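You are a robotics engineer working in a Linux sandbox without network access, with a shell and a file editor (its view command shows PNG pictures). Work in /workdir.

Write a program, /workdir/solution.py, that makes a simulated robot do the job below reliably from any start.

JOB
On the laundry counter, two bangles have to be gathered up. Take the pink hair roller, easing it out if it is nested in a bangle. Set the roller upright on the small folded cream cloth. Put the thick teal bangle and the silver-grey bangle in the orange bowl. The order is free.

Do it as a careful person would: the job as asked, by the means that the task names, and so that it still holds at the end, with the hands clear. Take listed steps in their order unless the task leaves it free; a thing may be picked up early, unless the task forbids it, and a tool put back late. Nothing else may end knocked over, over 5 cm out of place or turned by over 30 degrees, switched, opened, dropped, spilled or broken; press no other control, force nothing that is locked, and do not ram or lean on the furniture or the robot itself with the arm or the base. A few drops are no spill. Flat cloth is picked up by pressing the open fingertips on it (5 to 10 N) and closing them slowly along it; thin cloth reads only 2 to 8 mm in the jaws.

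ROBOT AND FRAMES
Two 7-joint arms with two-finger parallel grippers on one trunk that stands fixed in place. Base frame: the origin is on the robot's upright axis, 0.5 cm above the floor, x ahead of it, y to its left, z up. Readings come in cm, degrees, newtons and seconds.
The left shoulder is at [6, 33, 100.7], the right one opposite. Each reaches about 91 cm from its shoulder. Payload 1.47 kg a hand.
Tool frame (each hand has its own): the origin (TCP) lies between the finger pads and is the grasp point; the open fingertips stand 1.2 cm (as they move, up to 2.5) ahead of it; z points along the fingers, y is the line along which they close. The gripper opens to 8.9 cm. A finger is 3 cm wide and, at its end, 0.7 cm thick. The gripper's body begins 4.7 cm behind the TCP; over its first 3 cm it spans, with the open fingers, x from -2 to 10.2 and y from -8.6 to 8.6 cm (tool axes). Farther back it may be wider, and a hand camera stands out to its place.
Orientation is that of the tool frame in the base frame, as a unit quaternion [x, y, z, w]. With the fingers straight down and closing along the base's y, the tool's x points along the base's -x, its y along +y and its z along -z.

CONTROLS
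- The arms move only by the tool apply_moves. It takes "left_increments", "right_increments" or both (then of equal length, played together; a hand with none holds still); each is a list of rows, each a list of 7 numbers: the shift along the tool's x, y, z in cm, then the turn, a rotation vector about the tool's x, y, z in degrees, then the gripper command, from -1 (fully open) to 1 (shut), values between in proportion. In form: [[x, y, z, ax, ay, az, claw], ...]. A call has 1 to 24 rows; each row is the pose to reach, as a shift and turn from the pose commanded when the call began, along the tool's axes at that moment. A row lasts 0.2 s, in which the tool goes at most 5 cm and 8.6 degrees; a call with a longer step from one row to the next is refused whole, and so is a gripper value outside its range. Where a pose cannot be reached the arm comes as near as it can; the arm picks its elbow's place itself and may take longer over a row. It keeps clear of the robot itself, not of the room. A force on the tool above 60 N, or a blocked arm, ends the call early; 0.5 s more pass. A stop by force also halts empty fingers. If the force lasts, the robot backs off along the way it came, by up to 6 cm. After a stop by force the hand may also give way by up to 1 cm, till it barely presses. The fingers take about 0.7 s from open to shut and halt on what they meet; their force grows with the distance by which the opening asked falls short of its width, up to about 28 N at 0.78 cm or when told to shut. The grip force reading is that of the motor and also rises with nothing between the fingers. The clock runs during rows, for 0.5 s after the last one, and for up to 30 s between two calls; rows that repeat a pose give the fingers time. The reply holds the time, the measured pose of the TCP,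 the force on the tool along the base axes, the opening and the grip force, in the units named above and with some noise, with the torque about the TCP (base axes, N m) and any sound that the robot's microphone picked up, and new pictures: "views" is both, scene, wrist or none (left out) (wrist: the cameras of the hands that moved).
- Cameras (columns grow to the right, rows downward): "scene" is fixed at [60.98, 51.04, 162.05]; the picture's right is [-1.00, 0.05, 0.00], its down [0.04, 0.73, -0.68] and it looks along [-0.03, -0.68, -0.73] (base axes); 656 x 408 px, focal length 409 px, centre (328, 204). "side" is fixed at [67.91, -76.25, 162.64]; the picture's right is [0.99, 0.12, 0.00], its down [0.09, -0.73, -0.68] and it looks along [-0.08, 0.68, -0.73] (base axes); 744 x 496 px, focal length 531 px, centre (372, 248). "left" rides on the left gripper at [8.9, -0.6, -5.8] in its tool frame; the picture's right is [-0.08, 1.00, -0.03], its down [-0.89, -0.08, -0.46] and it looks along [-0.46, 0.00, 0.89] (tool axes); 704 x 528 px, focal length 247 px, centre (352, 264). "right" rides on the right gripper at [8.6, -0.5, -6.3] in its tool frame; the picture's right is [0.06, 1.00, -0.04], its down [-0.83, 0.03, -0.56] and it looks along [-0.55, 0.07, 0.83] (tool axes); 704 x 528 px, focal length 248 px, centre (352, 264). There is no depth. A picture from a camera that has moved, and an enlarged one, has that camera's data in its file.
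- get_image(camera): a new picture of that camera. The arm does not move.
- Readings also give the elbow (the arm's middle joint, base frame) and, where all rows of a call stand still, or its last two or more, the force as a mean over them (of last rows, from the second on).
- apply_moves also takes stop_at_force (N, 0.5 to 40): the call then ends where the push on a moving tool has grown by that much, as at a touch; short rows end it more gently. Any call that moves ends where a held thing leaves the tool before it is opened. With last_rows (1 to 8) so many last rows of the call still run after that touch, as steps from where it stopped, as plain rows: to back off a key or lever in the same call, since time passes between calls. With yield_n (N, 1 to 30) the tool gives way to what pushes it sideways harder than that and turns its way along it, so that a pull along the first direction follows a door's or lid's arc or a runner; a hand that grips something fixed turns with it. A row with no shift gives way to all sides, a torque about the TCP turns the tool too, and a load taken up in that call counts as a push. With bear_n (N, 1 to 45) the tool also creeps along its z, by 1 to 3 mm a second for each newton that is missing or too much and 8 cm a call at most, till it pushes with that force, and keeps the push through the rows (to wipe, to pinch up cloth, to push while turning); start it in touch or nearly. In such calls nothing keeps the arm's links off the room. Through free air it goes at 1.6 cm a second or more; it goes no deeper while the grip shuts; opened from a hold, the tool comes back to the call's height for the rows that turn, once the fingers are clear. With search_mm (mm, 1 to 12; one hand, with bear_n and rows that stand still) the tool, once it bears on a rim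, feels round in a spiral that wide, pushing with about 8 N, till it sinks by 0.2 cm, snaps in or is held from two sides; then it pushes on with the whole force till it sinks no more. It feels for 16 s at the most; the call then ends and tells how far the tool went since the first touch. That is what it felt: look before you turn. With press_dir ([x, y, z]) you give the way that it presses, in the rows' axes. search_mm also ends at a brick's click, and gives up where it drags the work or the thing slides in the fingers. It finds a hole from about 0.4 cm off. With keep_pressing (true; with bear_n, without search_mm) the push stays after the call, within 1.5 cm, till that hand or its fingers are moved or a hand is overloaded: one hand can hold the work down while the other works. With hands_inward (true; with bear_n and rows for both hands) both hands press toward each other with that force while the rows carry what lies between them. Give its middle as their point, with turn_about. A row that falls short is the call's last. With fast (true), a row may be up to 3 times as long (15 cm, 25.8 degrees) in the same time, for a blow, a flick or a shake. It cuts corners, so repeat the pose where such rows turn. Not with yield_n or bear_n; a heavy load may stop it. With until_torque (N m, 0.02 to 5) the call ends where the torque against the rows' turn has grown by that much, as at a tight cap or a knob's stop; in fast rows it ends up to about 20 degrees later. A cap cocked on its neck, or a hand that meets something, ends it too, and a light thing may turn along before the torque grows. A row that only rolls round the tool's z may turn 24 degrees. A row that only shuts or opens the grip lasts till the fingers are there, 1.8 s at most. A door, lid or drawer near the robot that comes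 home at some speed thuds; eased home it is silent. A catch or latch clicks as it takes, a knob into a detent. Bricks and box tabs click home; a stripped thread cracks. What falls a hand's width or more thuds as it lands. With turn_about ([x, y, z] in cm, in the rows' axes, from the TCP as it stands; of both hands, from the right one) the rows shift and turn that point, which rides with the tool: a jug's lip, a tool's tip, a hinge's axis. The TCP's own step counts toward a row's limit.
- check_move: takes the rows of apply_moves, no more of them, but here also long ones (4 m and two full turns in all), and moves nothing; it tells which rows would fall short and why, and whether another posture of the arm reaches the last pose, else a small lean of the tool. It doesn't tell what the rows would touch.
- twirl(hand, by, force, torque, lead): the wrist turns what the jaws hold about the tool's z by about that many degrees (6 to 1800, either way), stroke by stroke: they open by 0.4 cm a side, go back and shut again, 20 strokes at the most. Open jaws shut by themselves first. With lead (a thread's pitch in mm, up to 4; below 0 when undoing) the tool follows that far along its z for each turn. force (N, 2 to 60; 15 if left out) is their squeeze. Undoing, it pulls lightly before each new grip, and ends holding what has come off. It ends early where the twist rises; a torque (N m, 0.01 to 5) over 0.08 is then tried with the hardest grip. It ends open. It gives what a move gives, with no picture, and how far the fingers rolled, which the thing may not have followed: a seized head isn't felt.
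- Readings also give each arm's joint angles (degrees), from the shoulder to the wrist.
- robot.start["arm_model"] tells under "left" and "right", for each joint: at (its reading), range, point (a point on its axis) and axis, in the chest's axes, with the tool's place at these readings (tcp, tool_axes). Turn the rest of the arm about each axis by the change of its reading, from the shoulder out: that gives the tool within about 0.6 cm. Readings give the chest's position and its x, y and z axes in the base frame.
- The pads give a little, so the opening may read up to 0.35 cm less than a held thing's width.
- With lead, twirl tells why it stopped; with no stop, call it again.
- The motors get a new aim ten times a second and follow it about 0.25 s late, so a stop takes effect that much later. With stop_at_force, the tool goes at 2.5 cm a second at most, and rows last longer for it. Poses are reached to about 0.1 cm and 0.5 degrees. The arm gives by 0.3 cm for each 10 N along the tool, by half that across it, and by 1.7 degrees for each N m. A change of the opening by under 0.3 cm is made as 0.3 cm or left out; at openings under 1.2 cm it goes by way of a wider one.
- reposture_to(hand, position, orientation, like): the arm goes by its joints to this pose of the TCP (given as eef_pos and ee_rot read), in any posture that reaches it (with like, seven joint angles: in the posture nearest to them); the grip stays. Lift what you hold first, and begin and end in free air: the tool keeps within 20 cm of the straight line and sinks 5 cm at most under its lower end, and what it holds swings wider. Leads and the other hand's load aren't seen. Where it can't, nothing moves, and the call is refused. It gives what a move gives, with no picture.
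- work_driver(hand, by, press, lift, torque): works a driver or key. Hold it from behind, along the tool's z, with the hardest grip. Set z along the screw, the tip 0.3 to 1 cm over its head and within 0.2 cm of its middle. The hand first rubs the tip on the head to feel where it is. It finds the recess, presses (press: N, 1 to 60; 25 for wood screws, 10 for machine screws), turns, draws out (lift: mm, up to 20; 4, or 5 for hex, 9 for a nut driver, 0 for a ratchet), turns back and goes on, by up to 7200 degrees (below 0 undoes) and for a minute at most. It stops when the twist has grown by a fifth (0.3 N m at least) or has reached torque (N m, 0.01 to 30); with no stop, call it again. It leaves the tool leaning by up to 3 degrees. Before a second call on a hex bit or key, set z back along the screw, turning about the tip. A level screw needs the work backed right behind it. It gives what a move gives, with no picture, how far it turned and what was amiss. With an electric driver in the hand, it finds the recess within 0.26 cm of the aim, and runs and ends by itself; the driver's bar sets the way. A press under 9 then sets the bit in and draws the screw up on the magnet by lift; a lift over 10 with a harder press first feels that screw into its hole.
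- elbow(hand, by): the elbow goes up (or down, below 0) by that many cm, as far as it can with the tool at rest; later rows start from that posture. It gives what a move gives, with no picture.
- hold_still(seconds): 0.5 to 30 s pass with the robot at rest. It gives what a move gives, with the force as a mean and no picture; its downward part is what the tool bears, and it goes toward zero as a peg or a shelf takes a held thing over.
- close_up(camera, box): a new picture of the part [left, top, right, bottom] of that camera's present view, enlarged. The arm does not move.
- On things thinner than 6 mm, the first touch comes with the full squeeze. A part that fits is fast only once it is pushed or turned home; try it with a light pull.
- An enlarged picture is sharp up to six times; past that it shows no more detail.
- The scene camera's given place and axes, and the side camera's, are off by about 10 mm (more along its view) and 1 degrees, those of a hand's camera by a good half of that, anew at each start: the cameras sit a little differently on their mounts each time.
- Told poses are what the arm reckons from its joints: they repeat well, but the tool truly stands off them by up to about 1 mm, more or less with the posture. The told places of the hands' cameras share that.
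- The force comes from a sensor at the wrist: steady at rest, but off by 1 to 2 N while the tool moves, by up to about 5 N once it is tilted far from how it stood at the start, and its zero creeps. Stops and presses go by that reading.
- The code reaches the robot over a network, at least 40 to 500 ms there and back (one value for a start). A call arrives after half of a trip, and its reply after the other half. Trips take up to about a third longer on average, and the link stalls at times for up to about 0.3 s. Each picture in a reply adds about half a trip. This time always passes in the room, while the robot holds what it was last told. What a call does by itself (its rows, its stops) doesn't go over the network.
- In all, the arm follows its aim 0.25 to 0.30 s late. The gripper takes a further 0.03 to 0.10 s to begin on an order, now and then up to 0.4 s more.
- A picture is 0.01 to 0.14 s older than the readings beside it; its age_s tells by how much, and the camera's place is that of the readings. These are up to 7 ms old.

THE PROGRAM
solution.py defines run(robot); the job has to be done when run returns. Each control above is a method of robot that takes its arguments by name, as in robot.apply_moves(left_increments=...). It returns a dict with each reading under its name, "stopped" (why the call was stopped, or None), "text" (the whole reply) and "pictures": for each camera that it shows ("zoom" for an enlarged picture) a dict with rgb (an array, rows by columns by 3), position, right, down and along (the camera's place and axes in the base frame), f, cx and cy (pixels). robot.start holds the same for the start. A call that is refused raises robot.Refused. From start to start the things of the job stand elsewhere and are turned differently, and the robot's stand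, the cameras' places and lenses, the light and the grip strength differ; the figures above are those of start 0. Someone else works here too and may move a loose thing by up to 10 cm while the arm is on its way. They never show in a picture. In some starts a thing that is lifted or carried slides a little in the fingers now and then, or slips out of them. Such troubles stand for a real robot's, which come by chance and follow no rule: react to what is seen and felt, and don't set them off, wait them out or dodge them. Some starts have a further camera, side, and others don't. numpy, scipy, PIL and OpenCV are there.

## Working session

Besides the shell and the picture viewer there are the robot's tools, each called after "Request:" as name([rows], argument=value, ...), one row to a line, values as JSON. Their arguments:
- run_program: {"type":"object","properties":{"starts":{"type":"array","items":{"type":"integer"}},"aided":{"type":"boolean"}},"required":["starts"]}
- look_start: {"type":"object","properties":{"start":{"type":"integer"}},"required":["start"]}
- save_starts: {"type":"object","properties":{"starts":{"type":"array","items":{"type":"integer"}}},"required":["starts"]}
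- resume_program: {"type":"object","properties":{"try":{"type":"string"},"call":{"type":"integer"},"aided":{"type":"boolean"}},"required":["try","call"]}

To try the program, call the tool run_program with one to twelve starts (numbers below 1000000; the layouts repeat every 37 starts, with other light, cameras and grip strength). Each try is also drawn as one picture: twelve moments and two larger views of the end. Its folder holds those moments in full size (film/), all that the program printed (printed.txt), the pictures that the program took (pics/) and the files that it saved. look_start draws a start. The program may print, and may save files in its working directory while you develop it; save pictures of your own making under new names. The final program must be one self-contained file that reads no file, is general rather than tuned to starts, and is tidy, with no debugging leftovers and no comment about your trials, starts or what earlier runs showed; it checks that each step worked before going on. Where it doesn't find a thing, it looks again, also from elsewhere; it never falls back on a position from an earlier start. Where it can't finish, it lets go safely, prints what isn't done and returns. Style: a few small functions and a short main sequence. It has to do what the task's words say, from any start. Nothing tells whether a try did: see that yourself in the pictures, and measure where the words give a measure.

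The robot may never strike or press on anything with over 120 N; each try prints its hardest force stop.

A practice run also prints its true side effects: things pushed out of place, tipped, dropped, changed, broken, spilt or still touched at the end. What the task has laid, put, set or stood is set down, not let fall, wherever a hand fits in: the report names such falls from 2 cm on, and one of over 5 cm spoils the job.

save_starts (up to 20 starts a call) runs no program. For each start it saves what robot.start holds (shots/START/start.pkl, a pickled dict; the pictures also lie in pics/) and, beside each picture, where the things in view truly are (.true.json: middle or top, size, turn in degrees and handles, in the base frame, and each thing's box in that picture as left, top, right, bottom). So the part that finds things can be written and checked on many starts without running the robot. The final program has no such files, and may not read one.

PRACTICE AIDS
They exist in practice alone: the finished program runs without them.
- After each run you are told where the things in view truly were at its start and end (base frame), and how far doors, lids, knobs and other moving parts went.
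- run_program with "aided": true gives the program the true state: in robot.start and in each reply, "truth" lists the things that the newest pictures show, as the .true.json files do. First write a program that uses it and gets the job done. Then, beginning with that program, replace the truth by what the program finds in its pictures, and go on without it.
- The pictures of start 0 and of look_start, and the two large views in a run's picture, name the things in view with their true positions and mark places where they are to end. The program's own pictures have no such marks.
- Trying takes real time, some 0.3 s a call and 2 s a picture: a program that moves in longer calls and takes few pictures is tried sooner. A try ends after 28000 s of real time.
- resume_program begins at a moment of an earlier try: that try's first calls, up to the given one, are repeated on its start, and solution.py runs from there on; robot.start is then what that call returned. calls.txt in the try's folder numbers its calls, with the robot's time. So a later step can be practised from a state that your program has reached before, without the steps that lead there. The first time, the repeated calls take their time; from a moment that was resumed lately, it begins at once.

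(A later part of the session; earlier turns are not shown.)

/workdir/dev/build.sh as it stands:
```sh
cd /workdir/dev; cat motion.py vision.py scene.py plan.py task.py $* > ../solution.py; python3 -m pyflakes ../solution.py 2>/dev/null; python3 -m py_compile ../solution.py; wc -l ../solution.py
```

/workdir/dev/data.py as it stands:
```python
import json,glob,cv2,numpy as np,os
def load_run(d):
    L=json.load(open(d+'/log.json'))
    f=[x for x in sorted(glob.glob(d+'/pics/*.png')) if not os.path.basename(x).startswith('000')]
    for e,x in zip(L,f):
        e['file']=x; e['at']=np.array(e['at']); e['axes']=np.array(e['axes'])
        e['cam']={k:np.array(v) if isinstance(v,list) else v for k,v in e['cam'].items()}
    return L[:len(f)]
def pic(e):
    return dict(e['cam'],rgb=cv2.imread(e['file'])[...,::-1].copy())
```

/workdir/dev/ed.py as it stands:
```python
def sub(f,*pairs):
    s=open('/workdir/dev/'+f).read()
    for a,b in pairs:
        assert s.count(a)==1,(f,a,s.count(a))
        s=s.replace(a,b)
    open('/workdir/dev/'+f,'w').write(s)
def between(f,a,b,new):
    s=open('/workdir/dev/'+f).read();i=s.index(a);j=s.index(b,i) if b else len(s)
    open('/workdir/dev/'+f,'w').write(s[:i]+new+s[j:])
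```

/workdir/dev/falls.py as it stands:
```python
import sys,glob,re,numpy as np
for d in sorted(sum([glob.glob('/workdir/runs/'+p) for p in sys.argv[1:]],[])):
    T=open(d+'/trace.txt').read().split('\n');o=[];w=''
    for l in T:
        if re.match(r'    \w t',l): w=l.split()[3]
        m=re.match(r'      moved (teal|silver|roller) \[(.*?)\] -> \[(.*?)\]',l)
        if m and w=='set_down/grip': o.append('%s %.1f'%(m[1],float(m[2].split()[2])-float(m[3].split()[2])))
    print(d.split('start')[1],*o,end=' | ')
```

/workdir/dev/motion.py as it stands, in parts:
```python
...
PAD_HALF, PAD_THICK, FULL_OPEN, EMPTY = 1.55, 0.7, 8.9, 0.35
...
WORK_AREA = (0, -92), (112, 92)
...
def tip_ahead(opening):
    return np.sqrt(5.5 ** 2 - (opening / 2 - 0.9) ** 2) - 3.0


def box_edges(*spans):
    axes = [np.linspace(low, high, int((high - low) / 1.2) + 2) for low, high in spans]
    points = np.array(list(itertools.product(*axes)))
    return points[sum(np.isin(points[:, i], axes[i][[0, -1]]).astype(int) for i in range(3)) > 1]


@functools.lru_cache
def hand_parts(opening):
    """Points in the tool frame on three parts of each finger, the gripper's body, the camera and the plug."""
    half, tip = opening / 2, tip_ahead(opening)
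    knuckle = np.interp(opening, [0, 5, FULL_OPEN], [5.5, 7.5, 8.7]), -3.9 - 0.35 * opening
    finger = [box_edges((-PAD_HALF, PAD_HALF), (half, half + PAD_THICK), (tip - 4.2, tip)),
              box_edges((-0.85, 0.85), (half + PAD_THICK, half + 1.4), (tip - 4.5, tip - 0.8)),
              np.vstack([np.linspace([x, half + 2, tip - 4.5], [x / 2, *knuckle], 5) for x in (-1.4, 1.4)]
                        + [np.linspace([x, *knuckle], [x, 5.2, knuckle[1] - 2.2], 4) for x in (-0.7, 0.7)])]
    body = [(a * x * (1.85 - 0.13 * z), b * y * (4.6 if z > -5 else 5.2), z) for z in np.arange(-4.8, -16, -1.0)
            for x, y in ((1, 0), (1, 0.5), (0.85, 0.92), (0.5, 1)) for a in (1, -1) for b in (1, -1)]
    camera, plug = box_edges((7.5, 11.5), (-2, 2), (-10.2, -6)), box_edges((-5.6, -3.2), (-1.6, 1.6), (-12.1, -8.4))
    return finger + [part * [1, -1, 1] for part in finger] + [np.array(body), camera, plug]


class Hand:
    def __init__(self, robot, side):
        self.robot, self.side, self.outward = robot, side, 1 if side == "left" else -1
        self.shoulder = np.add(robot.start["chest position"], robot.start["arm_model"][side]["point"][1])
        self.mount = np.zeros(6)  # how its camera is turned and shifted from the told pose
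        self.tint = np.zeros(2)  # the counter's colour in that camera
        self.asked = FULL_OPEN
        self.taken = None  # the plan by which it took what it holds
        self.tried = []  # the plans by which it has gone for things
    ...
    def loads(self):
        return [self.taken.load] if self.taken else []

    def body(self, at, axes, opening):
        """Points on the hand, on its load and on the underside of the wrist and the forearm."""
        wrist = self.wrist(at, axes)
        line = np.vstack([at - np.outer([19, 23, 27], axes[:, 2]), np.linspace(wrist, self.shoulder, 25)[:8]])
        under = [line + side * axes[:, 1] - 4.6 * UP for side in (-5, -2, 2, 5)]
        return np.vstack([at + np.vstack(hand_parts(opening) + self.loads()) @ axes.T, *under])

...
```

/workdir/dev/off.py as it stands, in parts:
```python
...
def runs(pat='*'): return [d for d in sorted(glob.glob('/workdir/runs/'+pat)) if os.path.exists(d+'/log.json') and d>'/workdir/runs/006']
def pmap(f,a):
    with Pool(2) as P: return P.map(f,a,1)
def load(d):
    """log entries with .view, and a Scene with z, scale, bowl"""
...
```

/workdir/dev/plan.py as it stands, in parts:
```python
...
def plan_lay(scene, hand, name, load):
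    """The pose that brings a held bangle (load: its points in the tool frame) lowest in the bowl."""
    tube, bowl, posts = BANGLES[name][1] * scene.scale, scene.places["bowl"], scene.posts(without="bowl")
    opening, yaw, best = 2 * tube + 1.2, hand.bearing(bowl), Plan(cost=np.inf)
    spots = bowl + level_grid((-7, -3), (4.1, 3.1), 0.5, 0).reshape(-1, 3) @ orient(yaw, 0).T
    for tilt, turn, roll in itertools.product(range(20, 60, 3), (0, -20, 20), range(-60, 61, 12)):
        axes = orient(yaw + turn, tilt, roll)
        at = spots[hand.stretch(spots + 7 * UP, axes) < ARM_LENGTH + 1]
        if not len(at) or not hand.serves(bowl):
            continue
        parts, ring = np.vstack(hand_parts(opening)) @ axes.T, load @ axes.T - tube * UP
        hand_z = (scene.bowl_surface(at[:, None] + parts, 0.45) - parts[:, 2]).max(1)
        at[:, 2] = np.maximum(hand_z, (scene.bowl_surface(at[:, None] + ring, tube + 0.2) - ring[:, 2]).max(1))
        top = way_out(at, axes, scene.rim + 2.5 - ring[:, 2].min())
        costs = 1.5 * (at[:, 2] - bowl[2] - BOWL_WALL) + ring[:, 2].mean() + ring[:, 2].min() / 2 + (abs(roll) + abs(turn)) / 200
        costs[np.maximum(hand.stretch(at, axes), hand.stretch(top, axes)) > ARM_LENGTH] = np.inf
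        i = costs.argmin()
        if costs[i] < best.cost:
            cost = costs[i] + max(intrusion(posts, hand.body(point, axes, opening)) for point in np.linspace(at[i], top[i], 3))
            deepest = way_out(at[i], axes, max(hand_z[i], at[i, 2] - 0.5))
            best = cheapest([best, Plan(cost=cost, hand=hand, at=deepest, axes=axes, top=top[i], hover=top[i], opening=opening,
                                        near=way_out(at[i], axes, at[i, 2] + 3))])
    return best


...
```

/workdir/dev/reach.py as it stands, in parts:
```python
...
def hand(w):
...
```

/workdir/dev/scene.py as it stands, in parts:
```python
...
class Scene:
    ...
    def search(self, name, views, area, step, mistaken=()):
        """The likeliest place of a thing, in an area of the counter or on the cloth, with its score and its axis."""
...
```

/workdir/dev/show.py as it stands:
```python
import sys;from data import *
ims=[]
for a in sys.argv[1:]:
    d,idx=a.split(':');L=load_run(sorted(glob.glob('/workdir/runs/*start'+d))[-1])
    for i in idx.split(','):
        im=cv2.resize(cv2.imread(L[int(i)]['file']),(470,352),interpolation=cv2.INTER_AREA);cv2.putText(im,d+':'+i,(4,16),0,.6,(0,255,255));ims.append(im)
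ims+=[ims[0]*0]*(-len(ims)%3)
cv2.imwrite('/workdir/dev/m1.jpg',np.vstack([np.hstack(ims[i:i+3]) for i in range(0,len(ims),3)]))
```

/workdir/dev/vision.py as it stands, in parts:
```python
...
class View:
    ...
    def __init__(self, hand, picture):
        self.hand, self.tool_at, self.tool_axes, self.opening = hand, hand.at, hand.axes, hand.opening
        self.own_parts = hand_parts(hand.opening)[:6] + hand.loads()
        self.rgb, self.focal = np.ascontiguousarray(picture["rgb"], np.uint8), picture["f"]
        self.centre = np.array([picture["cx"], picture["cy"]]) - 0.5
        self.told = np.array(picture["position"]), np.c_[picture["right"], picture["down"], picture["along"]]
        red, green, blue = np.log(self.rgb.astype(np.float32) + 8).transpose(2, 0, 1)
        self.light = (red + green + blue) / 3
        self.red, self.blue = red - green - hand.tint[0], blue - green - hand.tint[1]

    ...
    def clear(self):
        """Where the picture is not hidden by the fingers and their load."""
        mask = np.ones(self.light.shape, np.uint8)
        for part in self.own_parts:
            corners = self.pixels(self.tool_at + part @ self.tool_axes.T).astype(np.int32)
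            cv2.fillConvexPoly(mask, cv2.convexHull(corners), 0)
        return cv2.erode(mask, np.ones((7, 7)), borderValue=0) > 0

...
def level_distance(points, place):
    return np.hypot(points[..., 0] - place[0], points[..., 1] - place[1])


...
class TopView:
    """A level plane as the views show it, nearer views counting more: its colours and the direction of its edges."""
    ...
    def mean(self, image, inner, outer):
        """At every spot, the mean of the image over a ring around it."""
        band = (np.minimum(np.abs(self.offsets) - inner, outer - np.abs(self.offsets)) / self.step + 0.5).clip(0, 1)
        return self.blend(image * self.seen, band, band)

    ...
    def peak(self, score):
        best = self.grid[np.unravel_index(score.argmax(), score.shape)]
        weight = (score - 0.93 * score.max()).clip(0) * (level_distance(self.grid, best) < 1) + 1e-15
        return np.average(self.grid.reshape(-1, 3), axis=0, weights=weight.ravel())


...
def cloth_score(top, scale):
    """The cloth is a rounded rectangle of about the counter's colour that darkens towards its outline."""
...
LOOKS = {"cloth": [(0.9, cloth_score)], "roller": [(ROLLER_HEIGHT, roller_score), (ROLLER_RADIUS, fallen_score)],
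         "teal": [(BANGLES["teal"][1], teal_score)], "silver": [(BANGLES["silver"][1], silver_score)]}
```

View /workdir/dev/m1.jpg

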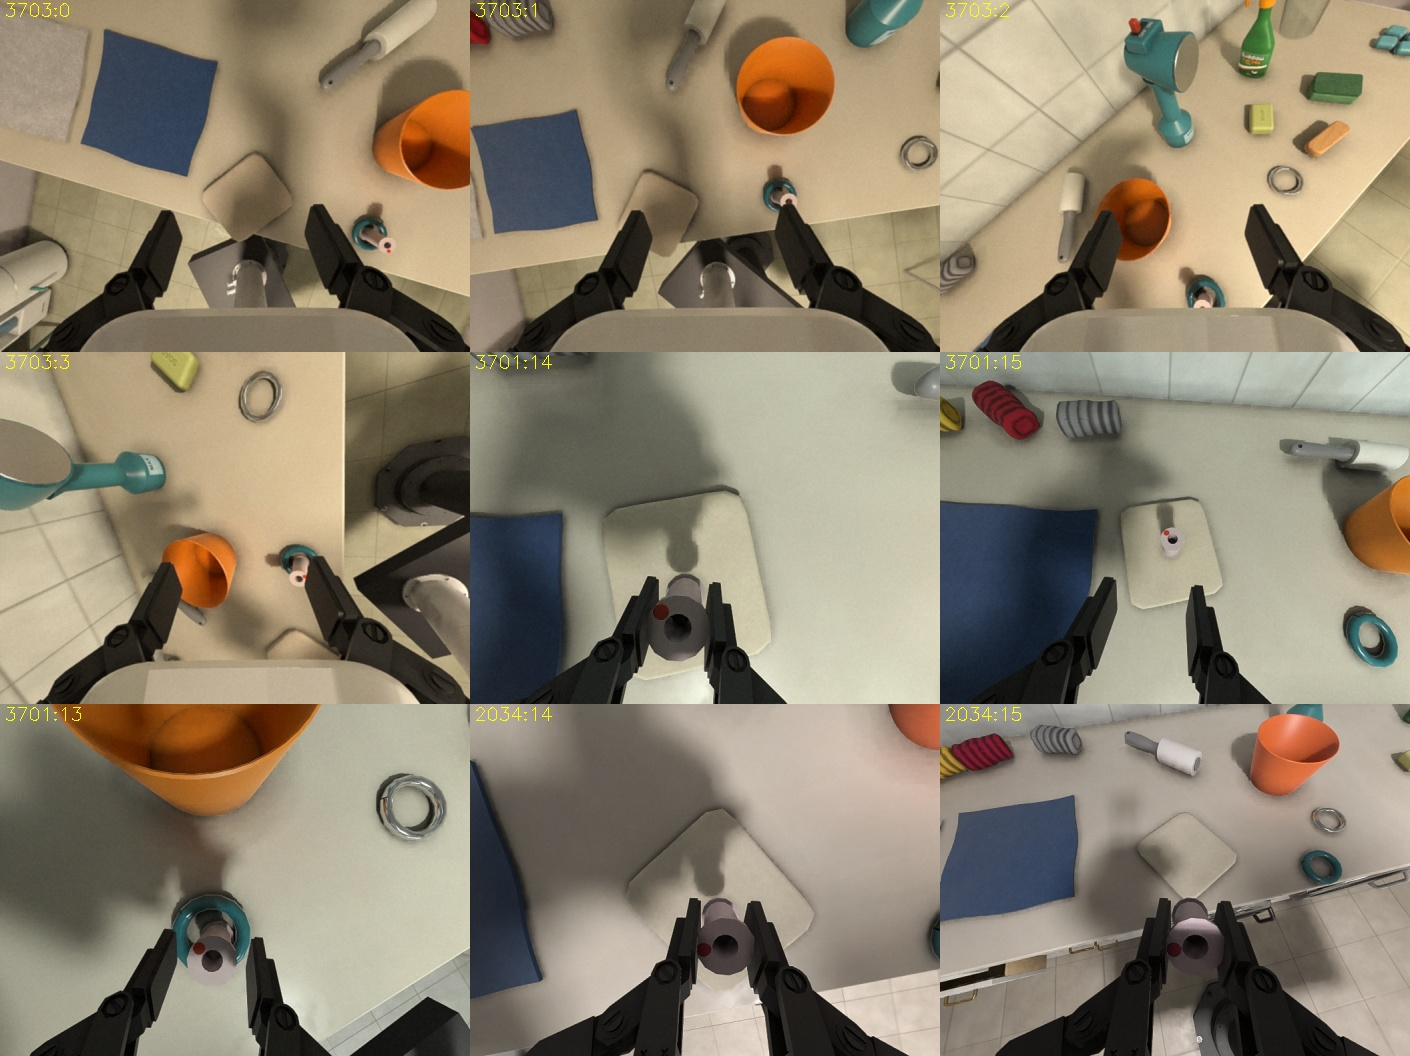

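```bash
cd /workdir/dev && cat > t.py <<'E'
from off import *
ims=[]
for d in runs('014*3703')+runs('014*3701')+runs('014*3705'):
  L,view,S=load(d)
  for body in (0,1):
    vs=[view(e) for e in L[:12]]
    if body:
        for v in vs: v.own_parts=v.own_parts+[hand_parts(8.9)[6][:48]]
    S.places={'bowl':S.places['bowl']}
    print(d[-4:],body,[(n,round(S.search(n,vs,WORK_AREA,.25)[1],2)) for n in ('cloth','roller')])
  for v in (vs[2],vs[8]):
    im=v.rgb[...,::-1].copy();cv2.drawContours(im,cv2.findContours(v.clear().astype(np.uint8),1,1)[0],-1,(0,255,0),1);ims.append(im[280:])
cv2.imwrite('m1.jpg',np.vstack([np.hstack(ims[i:i+2]) for i in (0,2,4)]))
E
python3 t.py
```

```text
3703 0 [('cloth', 0.47), ('roller', 0.49)]
3703 1 [('cloth', 0.49), ('roller', 0.94)]
3701 0 [('cloth', 0.67), ('roller', 0.85)]
3701 1 [('cloth', 0.67), ('roller', 0.85)]
3705 0 [('cloth', 0.73), ('roller', 0.99)]
3705 1 [('cloth', 0.73), ('roller', 0.99)]
```

View /workdir/dev/m1.jpg

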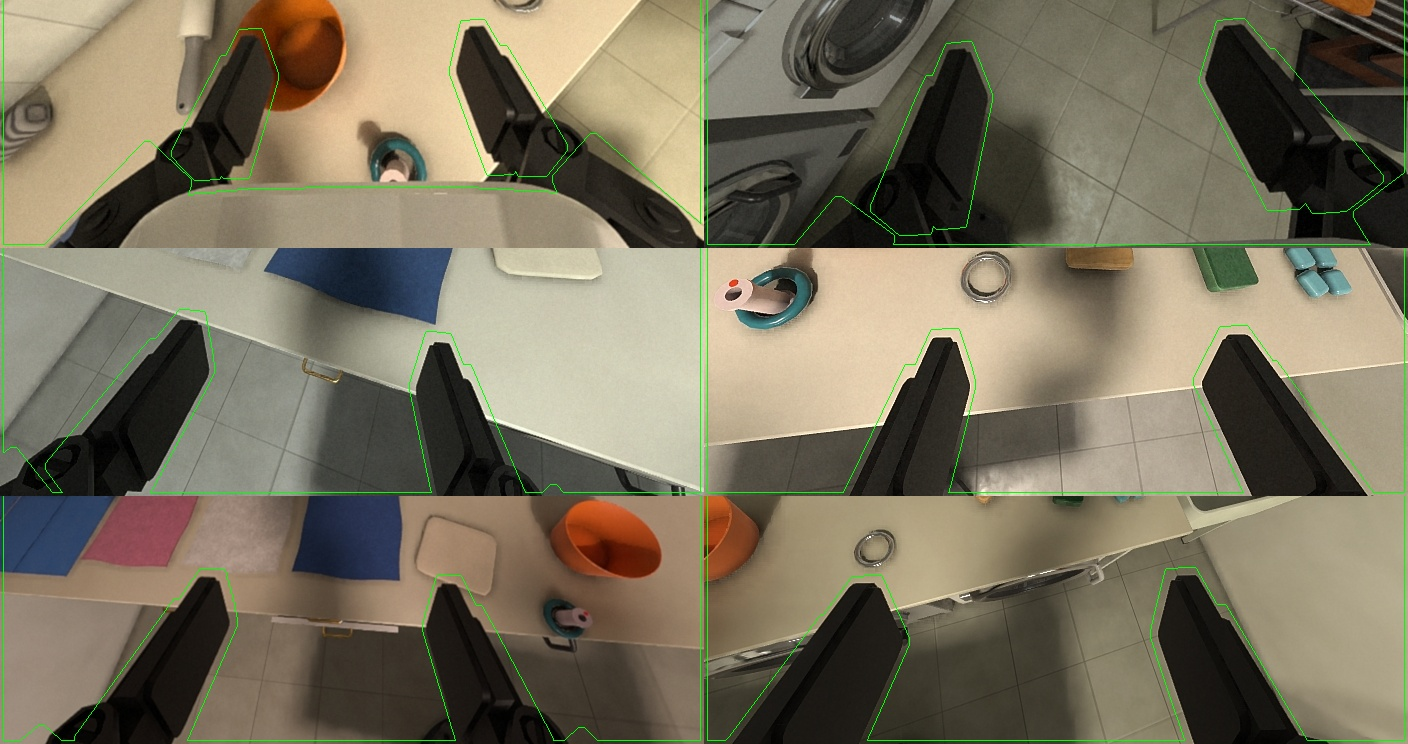

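```bash
cd /workdir/dev && python3 - <<'E'
from ed import *
between('motion.py','@functools.lru_cache','class Hand','''@functools.lru_cache
def finger_parts(opening):
    """Points in the tool frame on each finger's pad, its back and its links."""
    half, tip = opening / 2, tip_ahead(opening)
    knuckle = np.interp(opening, [0, 5, FULL_OPEN], [5.5, 7.5, 8.7]), -3.9 - 0.35 * opening
    links = [np.linspace([x, half + 2, tip - 4.5], [x / 2, *knuckle], 5) for x in (-1.4, 1.4)]
    links += [np.linspace([x, *knuckle], [x, 5.2, knuckle[1] - 2.2], 4) for x in (-0.7, 0.7)]
    finger = [box_edges((-PAD_HALF, PAD_HALF), (half, half + PAD_THICK), (tip - 4.2, tip)),
              box_edges((-0.85, 0.85), (half + PAD_THICK, half + 1.4), (tip - 4.5, tip - 0.8)),
              np.vstack(links + [(x, half, tip - 4.2) for x in (-1.4, 1.4)])]
    return finger + [part * [1, -1, 1] for part in finger]


@functools.lru_cache
def hand_points(opening):
    """Points in the tool frame on the fingers, the gripper's body, the camera and the plug."""
    body = [(a * x * (1.85 - 0.13 * z), b * y * (4.6 if z > -5 else 5.2), z) for z in np.arange(-4.8, -16, -1.0)
            for x, y in ((1, 0), (1, 0.5), (0.85, 0.92), (0.5, 1)) for a in (1, -1) for b in (1, -1)]
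    camera, plug = box_edges((7.5, 11.5), (-2, 2), (-10.2, -6)), box_edges((-5.6, -3.2), (-1.6, 1.6), (-12.1, -8.4))
    return np.vstack([*finger_parts(opening), body, camera, plug])


''')
sub('motion.py',('np.vstack(hand_parts(opening) + self.loads())','np.vstack([hand_points(opening), *self.loads()])'))
sub('plan.py',('np.vstack(hand_parts(opening))','hand_points(opening)'))
sub('vision.py',('hand_parts(hand.opening)[:6] + hand.loads()','[box_edges((-2.7, 2.7), (-5.5, 5.5), (-7, -4.3)), *finger_parts(hand.opening), *hand.loads()]'),
('not hidden by the fingers and their load','not hidden by the gripper and its load'))
E
cat > t.py <<'E'
from off import *
def job(d):
    L,view,S=load(d);vs=[view(e) for e in L[:12]];s=S.scale;c=np.array(L[11]['truth']['cloth']['centre'])
    top=TopView(vs,c-20,c+20,.25,S.z+.9*s);sc=cloth_score(top,s);D=level_distance(top.grid,c);m=(D>2.5)&(D<6*s)
    G=top.light-(top.red+top.blue)/3;rgb=(np.exp(np.dstack([G+top.blue,G,G+top.red]))-8).clip(0,255).astype(np.uint8)
    cv2.putText(rgb,d[-4:],(2,12),0,.4,(0,255,255))
    return int(d[-4:]),sc[D<1].max(),(np.hypot(top.red,top.blue+.05)<.11)[m].mean(),top.red[m].mean(),top.blue[m].mean(),rgb
R=sorted(pmap(job,runs('01[0-4]*')),key=lambda r:r[1])
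E=np.array([r[:5] for r in R]);print(E[:8]);print(np.percentile(E,[0,5,50,95,100],axis=0))
cv2.imwrite('m1.jpg',np.hstack([r[5] for r in R[:8]]))
E
time python3 t.py
```

```text
[[3703.      0.5     1.      0.03   -0.04]
 [2001.      0.58    1.      0.02   -0.03]
 [3701.      0.65    1.      0.01   -0.04]
 [2024.      0.68    1.     -0.02   -0.05]
 [2033.      0.7     1.      0.     -0.05]
 [2015.      0.71    1.      0.     -0.06]
 [2017.      0.72    1.      0.01   -0.02]
 [2034.      0.72    1.     -0.01   -0.02]]
[[2000.      0.5     1.     -0.02   -0.08]
 [2009.15    0.65    1.     -0.01   -0.06]
 [2029.      0.77    1.      0.01   -0.03]
 [3708.85    0.8     1.      0.02    0.  ]
 [3711.      0.81    1.      0.03    0.01]]
real	1m23.618s
user	2m35.073s
sys	0m6.419s
```

View /workdir/dev/m1.jpg

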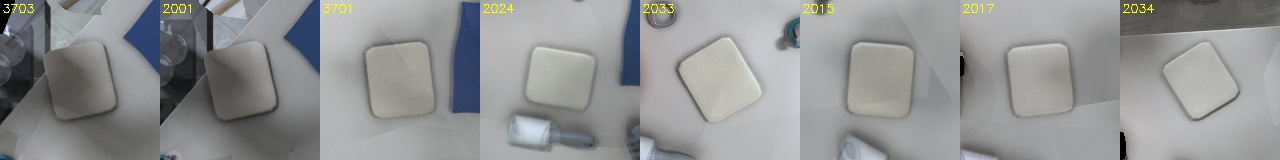

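```bash
cd /workdir/dev && cat > ev_rivals.py <<'E'
from off import *
def job(d):
    L,view,S=load(d);vs=[view(e) for e in L[:12]];s=S.scale;out=[]
    for n in LOOKS:
        h,rate=LOOKS[n][0];c=np.array(L[11]['truth'][n]['centre']);top=TopView(vs,*WORK_AREA,.25,S.z+h*s);sc=rate(top,s);D=level_distance(top.grid,c)
        sc[(level_distance(top.grid,(0,0))<40)|(level_distance(top.grid,S.places['bowl'])<7)]*=.3
        r=sc*(D>(5 if n=='cloth' else 2));p=top.peak(r);w=14 if n=='cloth' else 7;top=TopView(vs,p-w,p+w-1e-6,w/80,p[2])
        G=top.light-(top.red+top.blue)/3;rgb=(np.exp(np.dstack([G+top.blue,G,G+top.red]))-8).clip(0,255).astype(np.uint8)
        cv2.putText(rgb,'%s %s %.2f/%.2f'%(d[-4:],n[:3],r.max(),sc[D<1].max()),(2,12),0,.4,(0,255,255))
        out.append((sc[D<1].max(),r.max(),rgb))
    return out
R=pmap(job,sum([runs(p) for p in sys.argv[1:]],[]));rows=[]
for i,n in enumerate(LOOKS):
    E=sorted([r[i] for r in R],key=lambda e:e[0]-e[1]);print(n,np.percentile([e[:2] for e in E],[0,50,100],axis=0).T);rows.append(np.hstack([e[2] for e in E[:7]]))
cv2.imwrite('m1.jpg',np.vstack(rows))
E
time python3 ev_rivals.py '01[0234]*'
```

```text
cloth [[0.49 0.77 0.81]
 [0.31 0.37 0.41]]
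roller [[0.71 0.92 1.07]
 [0.21 0.3  0.47]]
teal [[0.62 0.86 0.95]
 [0.19 0.24 0.31]]
silver [[0.59 0.71 0.85]
 [0.29 0.4  0.49]]
real	2m54.640s
user	5m36.790s
sys	0m6.517s
```

View /workdir/dev/m1.jpg

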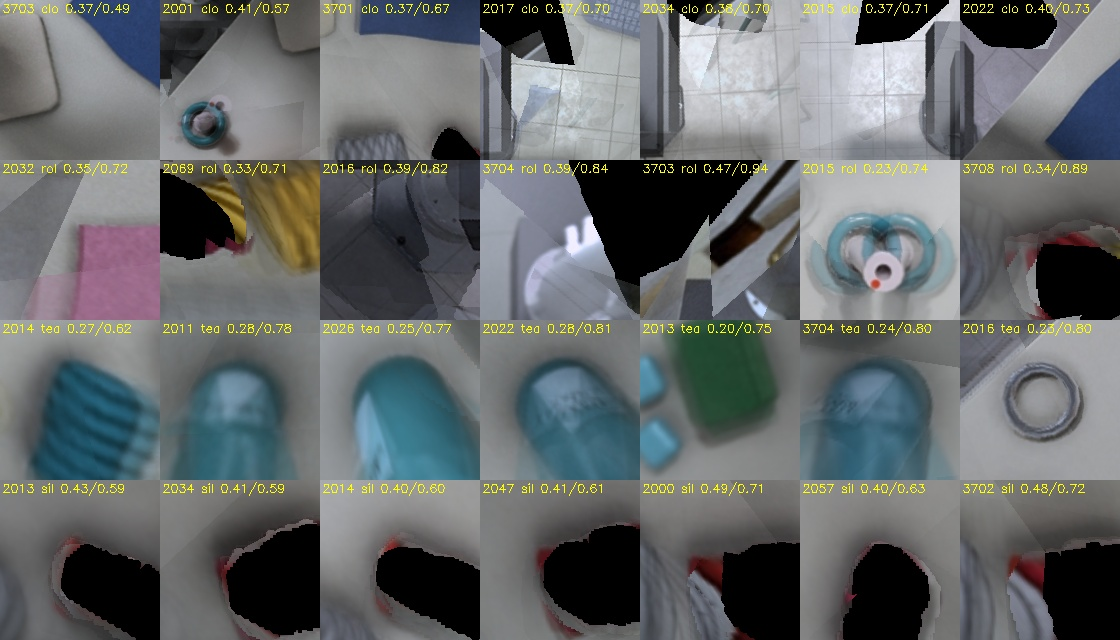

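```bash
cd /workdir/dev; sh build.sh dbg.py
```

```text
1046 ../solution.py
```

Request:
run_program(starts=[3712,3713,3714,3715,3716,3717,3718,3719,3720,3721,3722,3723], aided=true)

```text
start 3712: the program ran to its end; ended at 235 s after 94 calls; force stops 0; side effects: none; picture: runs/015_start3712/film.png
truly, at the start (base frame, cm): hair roller middle [64.8, 1.1, 85.1], turned -23.0 degrees; polishing cloth middle [83.9, 10.9, 82.8], turned -80.0 degrees; bangle middle [64.8, 1.1, 82.9], turned -23.0 degrees; drip bowl middle [86.0, -8.3, 86.6], turned 69.0 degrees; bangle middle [62.1, -22.7, 82.8], turned -75.0 degrees
truly, at the end (base frame, cm): hair roller middle [83.7, 10.8, 86.2], turned -11.0 degrees; polishing cloth middle [83.9, 10.9, 82.8], turned -80.0 degrees; bangle middle [82.5, -10.5, 83.3], turned -57.0 degrees; drip bowl middle [82.1, -9.6, 86.6], turned 68.0 degrees; bangle middle [81.1, -8.5, 84.1], turned -43.0 degrees
truly, parts that move: stain spray trigger turns from 0 (shut) to 20 (open) degrees: -0 at the start, -0 to -0 on the way, -0 at the end
The hair roller is in its place.
The teal bangle is in its place.
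The silver bangle is in its place.

start 3713: the program ran to its end; ended at 213 s after 84 calls; force stops 0; side effects: none; picture: runs/015_start3713/film.png
truly, at the start (base frame, cm): hair roller middle [68.9, -14.8, 87.3], turned -168.0 degrees; polishing cloth middle [76.3, 14.1, 85.0], turned -146.0 degrees; bangle middle [68.9, -14.8, 85.1], turned -168.0 degrees; drip bowl middle [84.9, -8.3, 88.8], turned -6.0 degrees; bangle middle [62.5, -34.5, 84.9], turned 101.0 degrees
truly, at the end (base frame, cm): hair roller middle [76.0, 14.1, 88.5], turned -146.0 degrees; polishing cloth middle [76.3, 14.1, 85.0], turned -146.0 degrees; bangle middle [85.3, -9.2, 85.5], turned 175.0 degrees; drip bowl middle [84.9, -8.3, 88.8], turned -6.0 degrees; bangle middle [82.6, -8.1, 86.2], turned 143.0 degrees
truly, parts that move: stain spray trigger turns from 0 (shut) to 20 (open) degrees: -0 at the start, -0 to -0 on the way, -0 at the end
The hair roller is in its place.
The teal bangle is in its place.
The silver bangle is in its place.

start 3714: the program ran to its end; ended at 245 s after 84 calls; force stops 0; side effects: none; picture: runs/015_start3714/film.png
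truly, at the start (base frame, cm): hair roller middle [53.9, -2.8, 95.5], turned -40.0 degrees; polishing cloth middle [75.3, 11.8, 93.0], turned -25.0 degrees; bangle middle [53.7, -2.3, 93.1], turned -53.0 degrees; drip bowl middle [57.0, -20.8, 97.2], turned 174.0 degrees; bangle middle [50.6, -39.1, 92.9], turned 11.0 degrees
truly, at the end (base frame, cm): hair roller middle [75.0, 11.8, 96.8], turned -21.0 degrees; polishing cloth middle [75.3, 11.8, 93.0], turned -25.0 degrees; bangle middle [59.3, -20.8, 93.6], turned -45.0 degrees; drip bowl middle [57.3, -20.7, 97.2], turned 174.0 degrees; bangle middle [57.9, -18.8, 94.5], turned 45.0 degrees; stain brush middle [50.4, -63.4, 94.2], turned -138.0 degrees
truly, parts that move: tumble dryer water tank slides from 0 (shut) to 210 (open) mm: 0 at the start, 0 to 0 on the way, 0 at the end; hand steamer steam switch slides from 0 (shut) to 15 (open) mm: 0 at the start, 0 to 0 on the way, 0 at the end; laundry chest duster drawer slides from 0 (shut) to 414 (open) mm: 69.7 at the start, 69.7 to 69.7 on the way, 69.7 at the end
The hair roller is in its place.
The teal bangle is in its place.
The silver bangle is in its place.

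start 3715: the program ran to its end; ended at 229 s after 82 calls; force stops 0; side effects: none; picture: runs/015_start3715/film.png
truly, at the start (base frame, cm): hair roller middle [72.7, -29.0, 85.1], turned -84.0 degrees; polishing cloth middle [62.1, 20.0, 82.8], turned 85.0 degrees; bangle middle [72.7, -29.0, 82.9], turned -84.0 degrees; drip bowl middle [82.5, -11.8, 86.5], turned 136.0 degrees; bangle middle [59.6, -17.2, 82.7], turned 169.0 degrees; tumble dryer program dial middle [53.1, 1.3, 72.7], turned to -0.0 degrees (shut 0.0, open 315.0)
truly, at the end (base frame, cm): hair roller middle [61.9, 19.9, 86.2], turned -43.0 degrees; polishing cloth middle [62.1, 20.0, 82.8], turned 85.0 degrees; bangle middle [82.9, -12.5, 83.3], turned -93.0 degrees; drip bowl middle [82.5, -11.8, 86.5], turned 136.0 degrees; bangle middle [82.2, -10.7, 84.2], turned -165.0 degrees
truly, parts that move: tumble dryer program dial turns from 0 (shut) to 315 (open) degrees: -0 at the start, -0 to -0 on the way, -0 at the end; stain spray trigger turns from 0 (shut) to 20 (open) degrees: -0 at the start, -0 to -0 on the way, -0 at the end
The hair roller is in its place.
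The teal bangle is in its place.
The silver bangle is in its place.

start 3716: the program ran to its end; ended at 212 s after 87 calls; force stops 0; side effects: none; picture: runs/015_start3716/film.png
truly, at the start (base frame, cm): hair roller middle [89.1, 15.1, 83.5], turned -151.0 degrees; polishing cloth middle [75.3, 26.1, 81.3], turned 96.0 degrees; bangle middle [89.1, 15.1, 81.4], turned -151.0 degrees; drip bowl middle [82.4, 5.0, 84.9], turned 107.0 degrees; bangle middle [71.4, -21.2, 81.2], turned 171.0 degrees
truly, at the end (base frame, cm): hair roller middle [75.1, 26.1, 84.6], turned -110.0 degrees; polishing cloth middle [75.3, 26.1, 81.3], turned 96.0 degrees; bangle middle [82.8, 4.9, 81.8], turned 163.0 degrees; drip bowl middle [82.4, 5.0, 84.9], turned 107.0 degrees; bangle middle [82.5, 5.8, 82.9], turned -135.0 degrees
truly, parts that move: hand steamer steam switch slides from 0 (shut) to 13 (open) mm: 0 at the start, 0 to 0 on the way, 0 at the end; tumble dryer water tank slides from 0 (shut) to 185 (open) mm: 0 at the start, 0 to 0 on the way, 0 at the end; laundry chest duster drawer slides from 0 (shut) to 365 (open) mm: 64.6 at the start, 64.6 to 64.6 on the way, 64.6 at the end; stain spray trigger turns from 0 (shut) to 20 (open) degrees: -0 at the start, -0 to -0 on the way, -0 at the end
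The hair roller is in its place.
The teal bangle is in its place.
The silver bangle is in its place.

start 3717: the program ran to its end; ended at 217 s after 84 calls; force stops 0; side effects: none; picture: runs/015_start3717/film.png
truly, at the start (base frame, cm): hair roller middle [63.9, 1.9, 96.7], turned -34.0 degrees; polishing cloth middle [87.7, 16.3, 94.2], turned -95.0 degrees; bangle middle [63.6, 2.1, 94.3], turned -42.0 degrees; drip bowl middle [83.1, -21.3, 98.4], turned -114.0 degrees; bangle middle [57.4, -11.5, 94.1], turned 24.0 degrees
truly, at the end (base frame, cm): hair roller middle [87.4, 16.2, 98.0], turned -18.0 degrees; polishing cloth middle [87.7, 16.3, 94.2], turned -95.0 degrees; bangle middle [83.6, -20.1, 94.7], turned -39.0 degrees; drip bowl middle [83.1, -21.2, 98.4], turned -114.0 degrees; bangle middle [84.7, -22.5, 95.6], turned -28.0 degrees
truly, parts that move: tumble dryer water tank slides from 0 (shut) to 213 (open) mm: 0 at the start, 0 to 0 on the way, 0 at the end; tumble dryer program dial turns from 0 (shut) to 315 (open) degrees: -0 at the start, -0 to -0 on the way, -0 at the end; tumble dryer power button slides from 0 (shut) to 2 (open) mm: -0 at the start, -0 to -0 on the way, -0 at the end; stain spray trigger turns from 0 (shut) to 20 (open) degrees: -0 at the start, -0 to -0 on the way, -0 at the end
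The hair roller is in its place.
The teal bangle is in its place.
The silver bangle is in its place.

start 3718: the program ran to its end; ended at 209 s after 82 calls; force stops 0; side effects: none; picture: runs/015_start3718/film.png
truly, at the start (base frame, cm): hair roller middle [61.3, 70.2, 88.6], turned 39.0 degrees; polishing cloth middle [33.5, 55.2, 86.3], turned -86.0 degrees; bangle middle [61.3, 70.2, 86.4], turned 39.0 degrees; drip bowl middle [73.1, 47.2, 90.1], turned 148.0 degrees; bangle middle [59.4, 14.3, 86.2], turned -160.0 degrees; stain powder tub middle [74.5, 60.9, 139.9], turned -42.0 degrees; thick bleach bottle middle [59.8, 76.9, 146.5], turned -56.0 degrees; tumble dryer program dial middle [35.4, 38.2, 75.8], turned to -0.0 degrees (shut 0.0, open 315.0)
truly, at the end (base frame, cm): hair roller middle [33.5, 55.1, 89.8], turned 14.0 degrees; polishing cloth middle [33.5, 55.2, 86.3], turned -86.0 degrees; bangle middle [73.6, 46.4, 86.8], turned -1.0 degrees; drip bowl middle [73.1, 47.2, 90.1], turned 148.0 degrees; bangle middle [73.4, 49.3, 87.6], turned -136.0 degrees; flannel middle [17.2, 84.7, 86.0], its own corners [[18.2, 103.0, 86.0], [-0.5, 86.3, 86.0], [16.1, 67.2, 86.0], [34.8, 83.9, 86.0]], 100% lying open
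truly, parts that move: tumble dryer program dial turns from 0 (shut) to 315 (open) degrees: -0 at the start, -0 to -0 on the way, -0 at the end; hand steamer steam switch slides from 0 (shut) to 13 (open) mm: 0 at the start, 0 to 0 on the way, 0 at the end; tumble dryer water tank slides from 0 (shut) to 193 (open) mm: 0 at the start, 0 to 0 on the way, 0 at the end; stain spray trigger turns from 0 (shut) to 20 (open) degrees: -0 at the start, -0 to -0 on the way, -0 at the end; washing machine soap drawer slides from 0 (shut) to 193 (open) mm: 0 at the start, 0 to 0 on the way, 0 at the end
The hair roller is in its place.
The teal bangle is in its place.
The silver bangle is in its place.

start 3719: the program ran to its end; ended at 213 s after 82 calls; force stops 0; side effects: none; picture: runs/015_start3719/film.png
truly, at the start (base frame, cm): hair roller middle [53.1, -22.9, 94.3], turned -159.0 degrees; polishing cloth middle [85.9, -0.6, 91.8], turned 96.0 degrees; bangle middle [52.6, -22.7, 91.9], turned -173.0 degrees; drip bowl middle [82.4, -26.7, 95.9], turned -48.0 degrees; bangle middle [57.0, -34.4, 91.7], turned -78.0 degrees
truly, at the end (base frame, cm): hair roller middle [85.8, -0.6, 95.6], turned -149.0 degrees; polishing cloth middle [85.9, -0.6, 91.8], turned 96.0 degrees; bangle middle [83.8, -27.6, 92.3], turned 139.0 degrees; drip bowl middle [82.5, -26.7, 95.9], turned -48.0 degrees; bangle middle [84.0, -24.6, 93.2], turned -72.0 degrees
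truly, parts that move: tumble dryer program dial turns from 0 (shut) to 315 (open) degrees: -0 at the start, -0 to -0 on the way, -0 at the end
The hair roller is in its place.
The teal bangle is in its place.
The silver bangle is in its place.

start 3720: the program ran to its end; ended at 231 s after 84 calls; force stops 0; side effects: none; picture: runs/015_start3720/film.png
truly, at the start (base frame, cm): hair roller middle [54.3, 25.0, 95.8], turned -16.0 degrees; polishing cloth middle [84.8, 27.7, 93.3], turned -89.0 degrees; bangle middle [54.6, 25.2, 93.4], turned -4.0 degrees; drip bowl middle [79.7, -12.2, 97.4], turned 127.0 degrees; bangle middle [54.3, 9.3, 93.2], turned 80.0 degrees
truly, at the end (base frame, cm): hair roller middle [84.8, 27.7, 97.1], turned -13.0 degrees; polishing cloth middle [84.8, 27.7, 93.3], turned -89.0 degrees; bangle middle [81.3, -13.6, 93.8], turned -63.0 degrees; drip bowl middle [79.7, -12.2, 97.4], turned 127.0 degrees; bangle middle [78.3, -11.3, 94.5], turned 19.0 degrees
truly, parts that move: tumble dryer water tank slides from 0 (shut) to 211 (open) mm: 0 at the start, 0 to 0 on the way, 0 at the end; tumble dryer program dial turns from 0 (shut) to 315 (open) degrees: -0 at the start, -0 to -0 on the way, -0 at the end; hand steamer steam switch slides from 0 (shut) to 15 (open) mm: 0 at the start, 0 to 0 on the way, 0 at the end
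The hair roller is in its place.
The teal bangle is in its place.
The silver bangle is in its place.

start 3721: the program ran to its end; ended at 236 s after 86 calls; force stops 0; side effects: none; picture: runs/015_start3721/film.png
truly, at the start (base frame, cm): hair roller middle [73.4, -14.0, 84.0], turned -172.0 degrees; polishing cloth middle [56.5, 28.9, 81.8], turned -112.0 degrees; bangle middle [73.4, -14.0, 81.9], turned -172.0 degrees; drip bowl middle [76.9, 4.2, 85.4], turned 155.0 degrees; bangle middle [57.4, 3.1, 81.7], turned 106.0 degrees; tumble dryer program dial middle [51.7, 8.6, 71.6], turned to -0.0 degrees (shut 0.0, open 315.0)
truly, at the end (base frame, cm): hair roller middle [56.4, 28.7, 85.1], turned -137.0 degrees; polishing cloth middle [56.5, 28.9, 81.8], turned -112.0 degrees; bangle middle [74.7, 0.6, 82.2], turned -141.0 degrees; drip bowl middle [74.5, -0.3, 85.4], turned 156.0 degrees; bangle middle [74.7, 0.6, 83.4], turned 139.0 degrees
truly, parts that move: tumble dryer program dial turns from 0 (shut) to 315 (open) degrees: -0 at the start, -0 to -0 on the way, -0 at the end; hand steamer steam switch slides from 0 (shut) to 13 (open) mm: 0 at the start, 0 to 0 on the way, 0 at the end; stain spray trigger turns from 0 (shut) to 20 (open) degrees: -0 at the start, -0 to -0 on the way, -0 at the end; tumble dryer door turns from 0 (shut) to 130 (open) degrees: 0 at the start, 0 to 0 on the way, 0 at the end
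The hair roller is in its place.
The teal bangle is in its place.
The silver bangle is in its place.

start 3722: the program ran to its end; ended at 288 s after 97 calls; force stops 0; side effects: none; picture: runs/015_start3722/film.png
truly, at the start (base frame, cm): hair roller middle [67.2, 19.8, 86.6], turned -105.0 degrees; polishing cloth middle [87.0, 21.7, 84.3], turned -2.0 degrees; bangle middle [67.2, 19.8, 84.4], turned -105.0 degrees; drip bowl middle [90.1, -6.3, 88.1], turned 170.0 degrees; bangle middle [68.2, -34.4, 84.2], turned -40.0 degrees
truly, at the end (base frame, cm): hair roller middle [86.6, 21.5, 87.8], turned -101.0 degrees; polishing cloth middle [87.0, 21.7, 84.3], turned -2.0 degrees; bangle middle [87.3, -7.0, 84.8], turned -110.0 degrees; drip bowl middle [86.5, -7.5, 88.1], turned 167.0 degrees; bangle middle [85.4, -8.8, 85.6], turned 11.0 degrees
truly, parts that move: tumble dryer water tank slides from 0 (shut) to 190 (open) mm: 0 at the start, 0 to 0 on the way, 0 at the end; tumble dryer program dial turns from 0 (shut) to 315 (open) degrees: -0 at the start, -0 to -0 on the way, -0 at the end; laundry chest duster drawer slides from 0 (shut) to 374 (open) mm: 0 at the start, 0 to 0 on the way, 0 at the end; hand steamer steam switch slides from 0 (shut) to 13 (open) mm: 0 at the start, 0 to 0 on the way, 0 at the end; stain spray trigger turns from 0 (shut) to 20 (open) degrees: -0 at the start, -0 to -0 on the way, -0 at the end; washing machine soap drawer slides from 0 (shut) to 190 (open) mm: 0 at the start, 0 to 0 on the way, 0 at the end
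The hair roller is in its place.
The teal bangle is in its place.
The silver bangle is in its place.

start 3723: the program ran to its end; ended at 262 s after 93 calls; force stops 0; side effects: none; picture: runs/015_start3723/film.png
truly, at the start (base frame, cm): hair roller middle [50.7, 1.9, 88.1], turned -99.0 degrees; polishing cloth middle [63.7, 32.4, 85.7], turned 139.0 degrees; bangle middle [50.7, 1.9, 85.8], turned -99.0 degrees; drip bowl middle [87.5, 4.1, 89.5], turned 33.0 degrees; bangle middle [65.6, -12.9, 85.6], turned -69.0 degrees
truly, at the end (base frame, cm): hair roller middle [63.6, 32.3, 89.2], turned -65.0 degrees; polishing cloth middle [63.7, 32.4, 85.7], turned 139.0 degrees; bangle middle [84.5, 5.8, 86.2], turned -58.0 degrees; drip bowl middle [83.8, 5.5, 89.5], turned 32.0 degrees; bangle middle [82.6, 6.7, 87.1], turned -28.0 degrees
truly, parts that move: stain spray trigger turns from 0 (shut) to 20 (open) degrees: -0 at the start, -0 to -0 on the way, -0 at the end; laundry chest duster drawer slides from 0 (shut) to 381 (open) mm: 68.6 at the start, 68.6 to 68.6 on the way, 68.6 at the end; hand steamer steam switch slides from 0 (shut) to 14 (open) mm: 0 at the start, 0 to 0 on the way, 0 at the end
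The hair roller is in its place.
The teal bangle is in its place.
The silver bangle is in its place.
```

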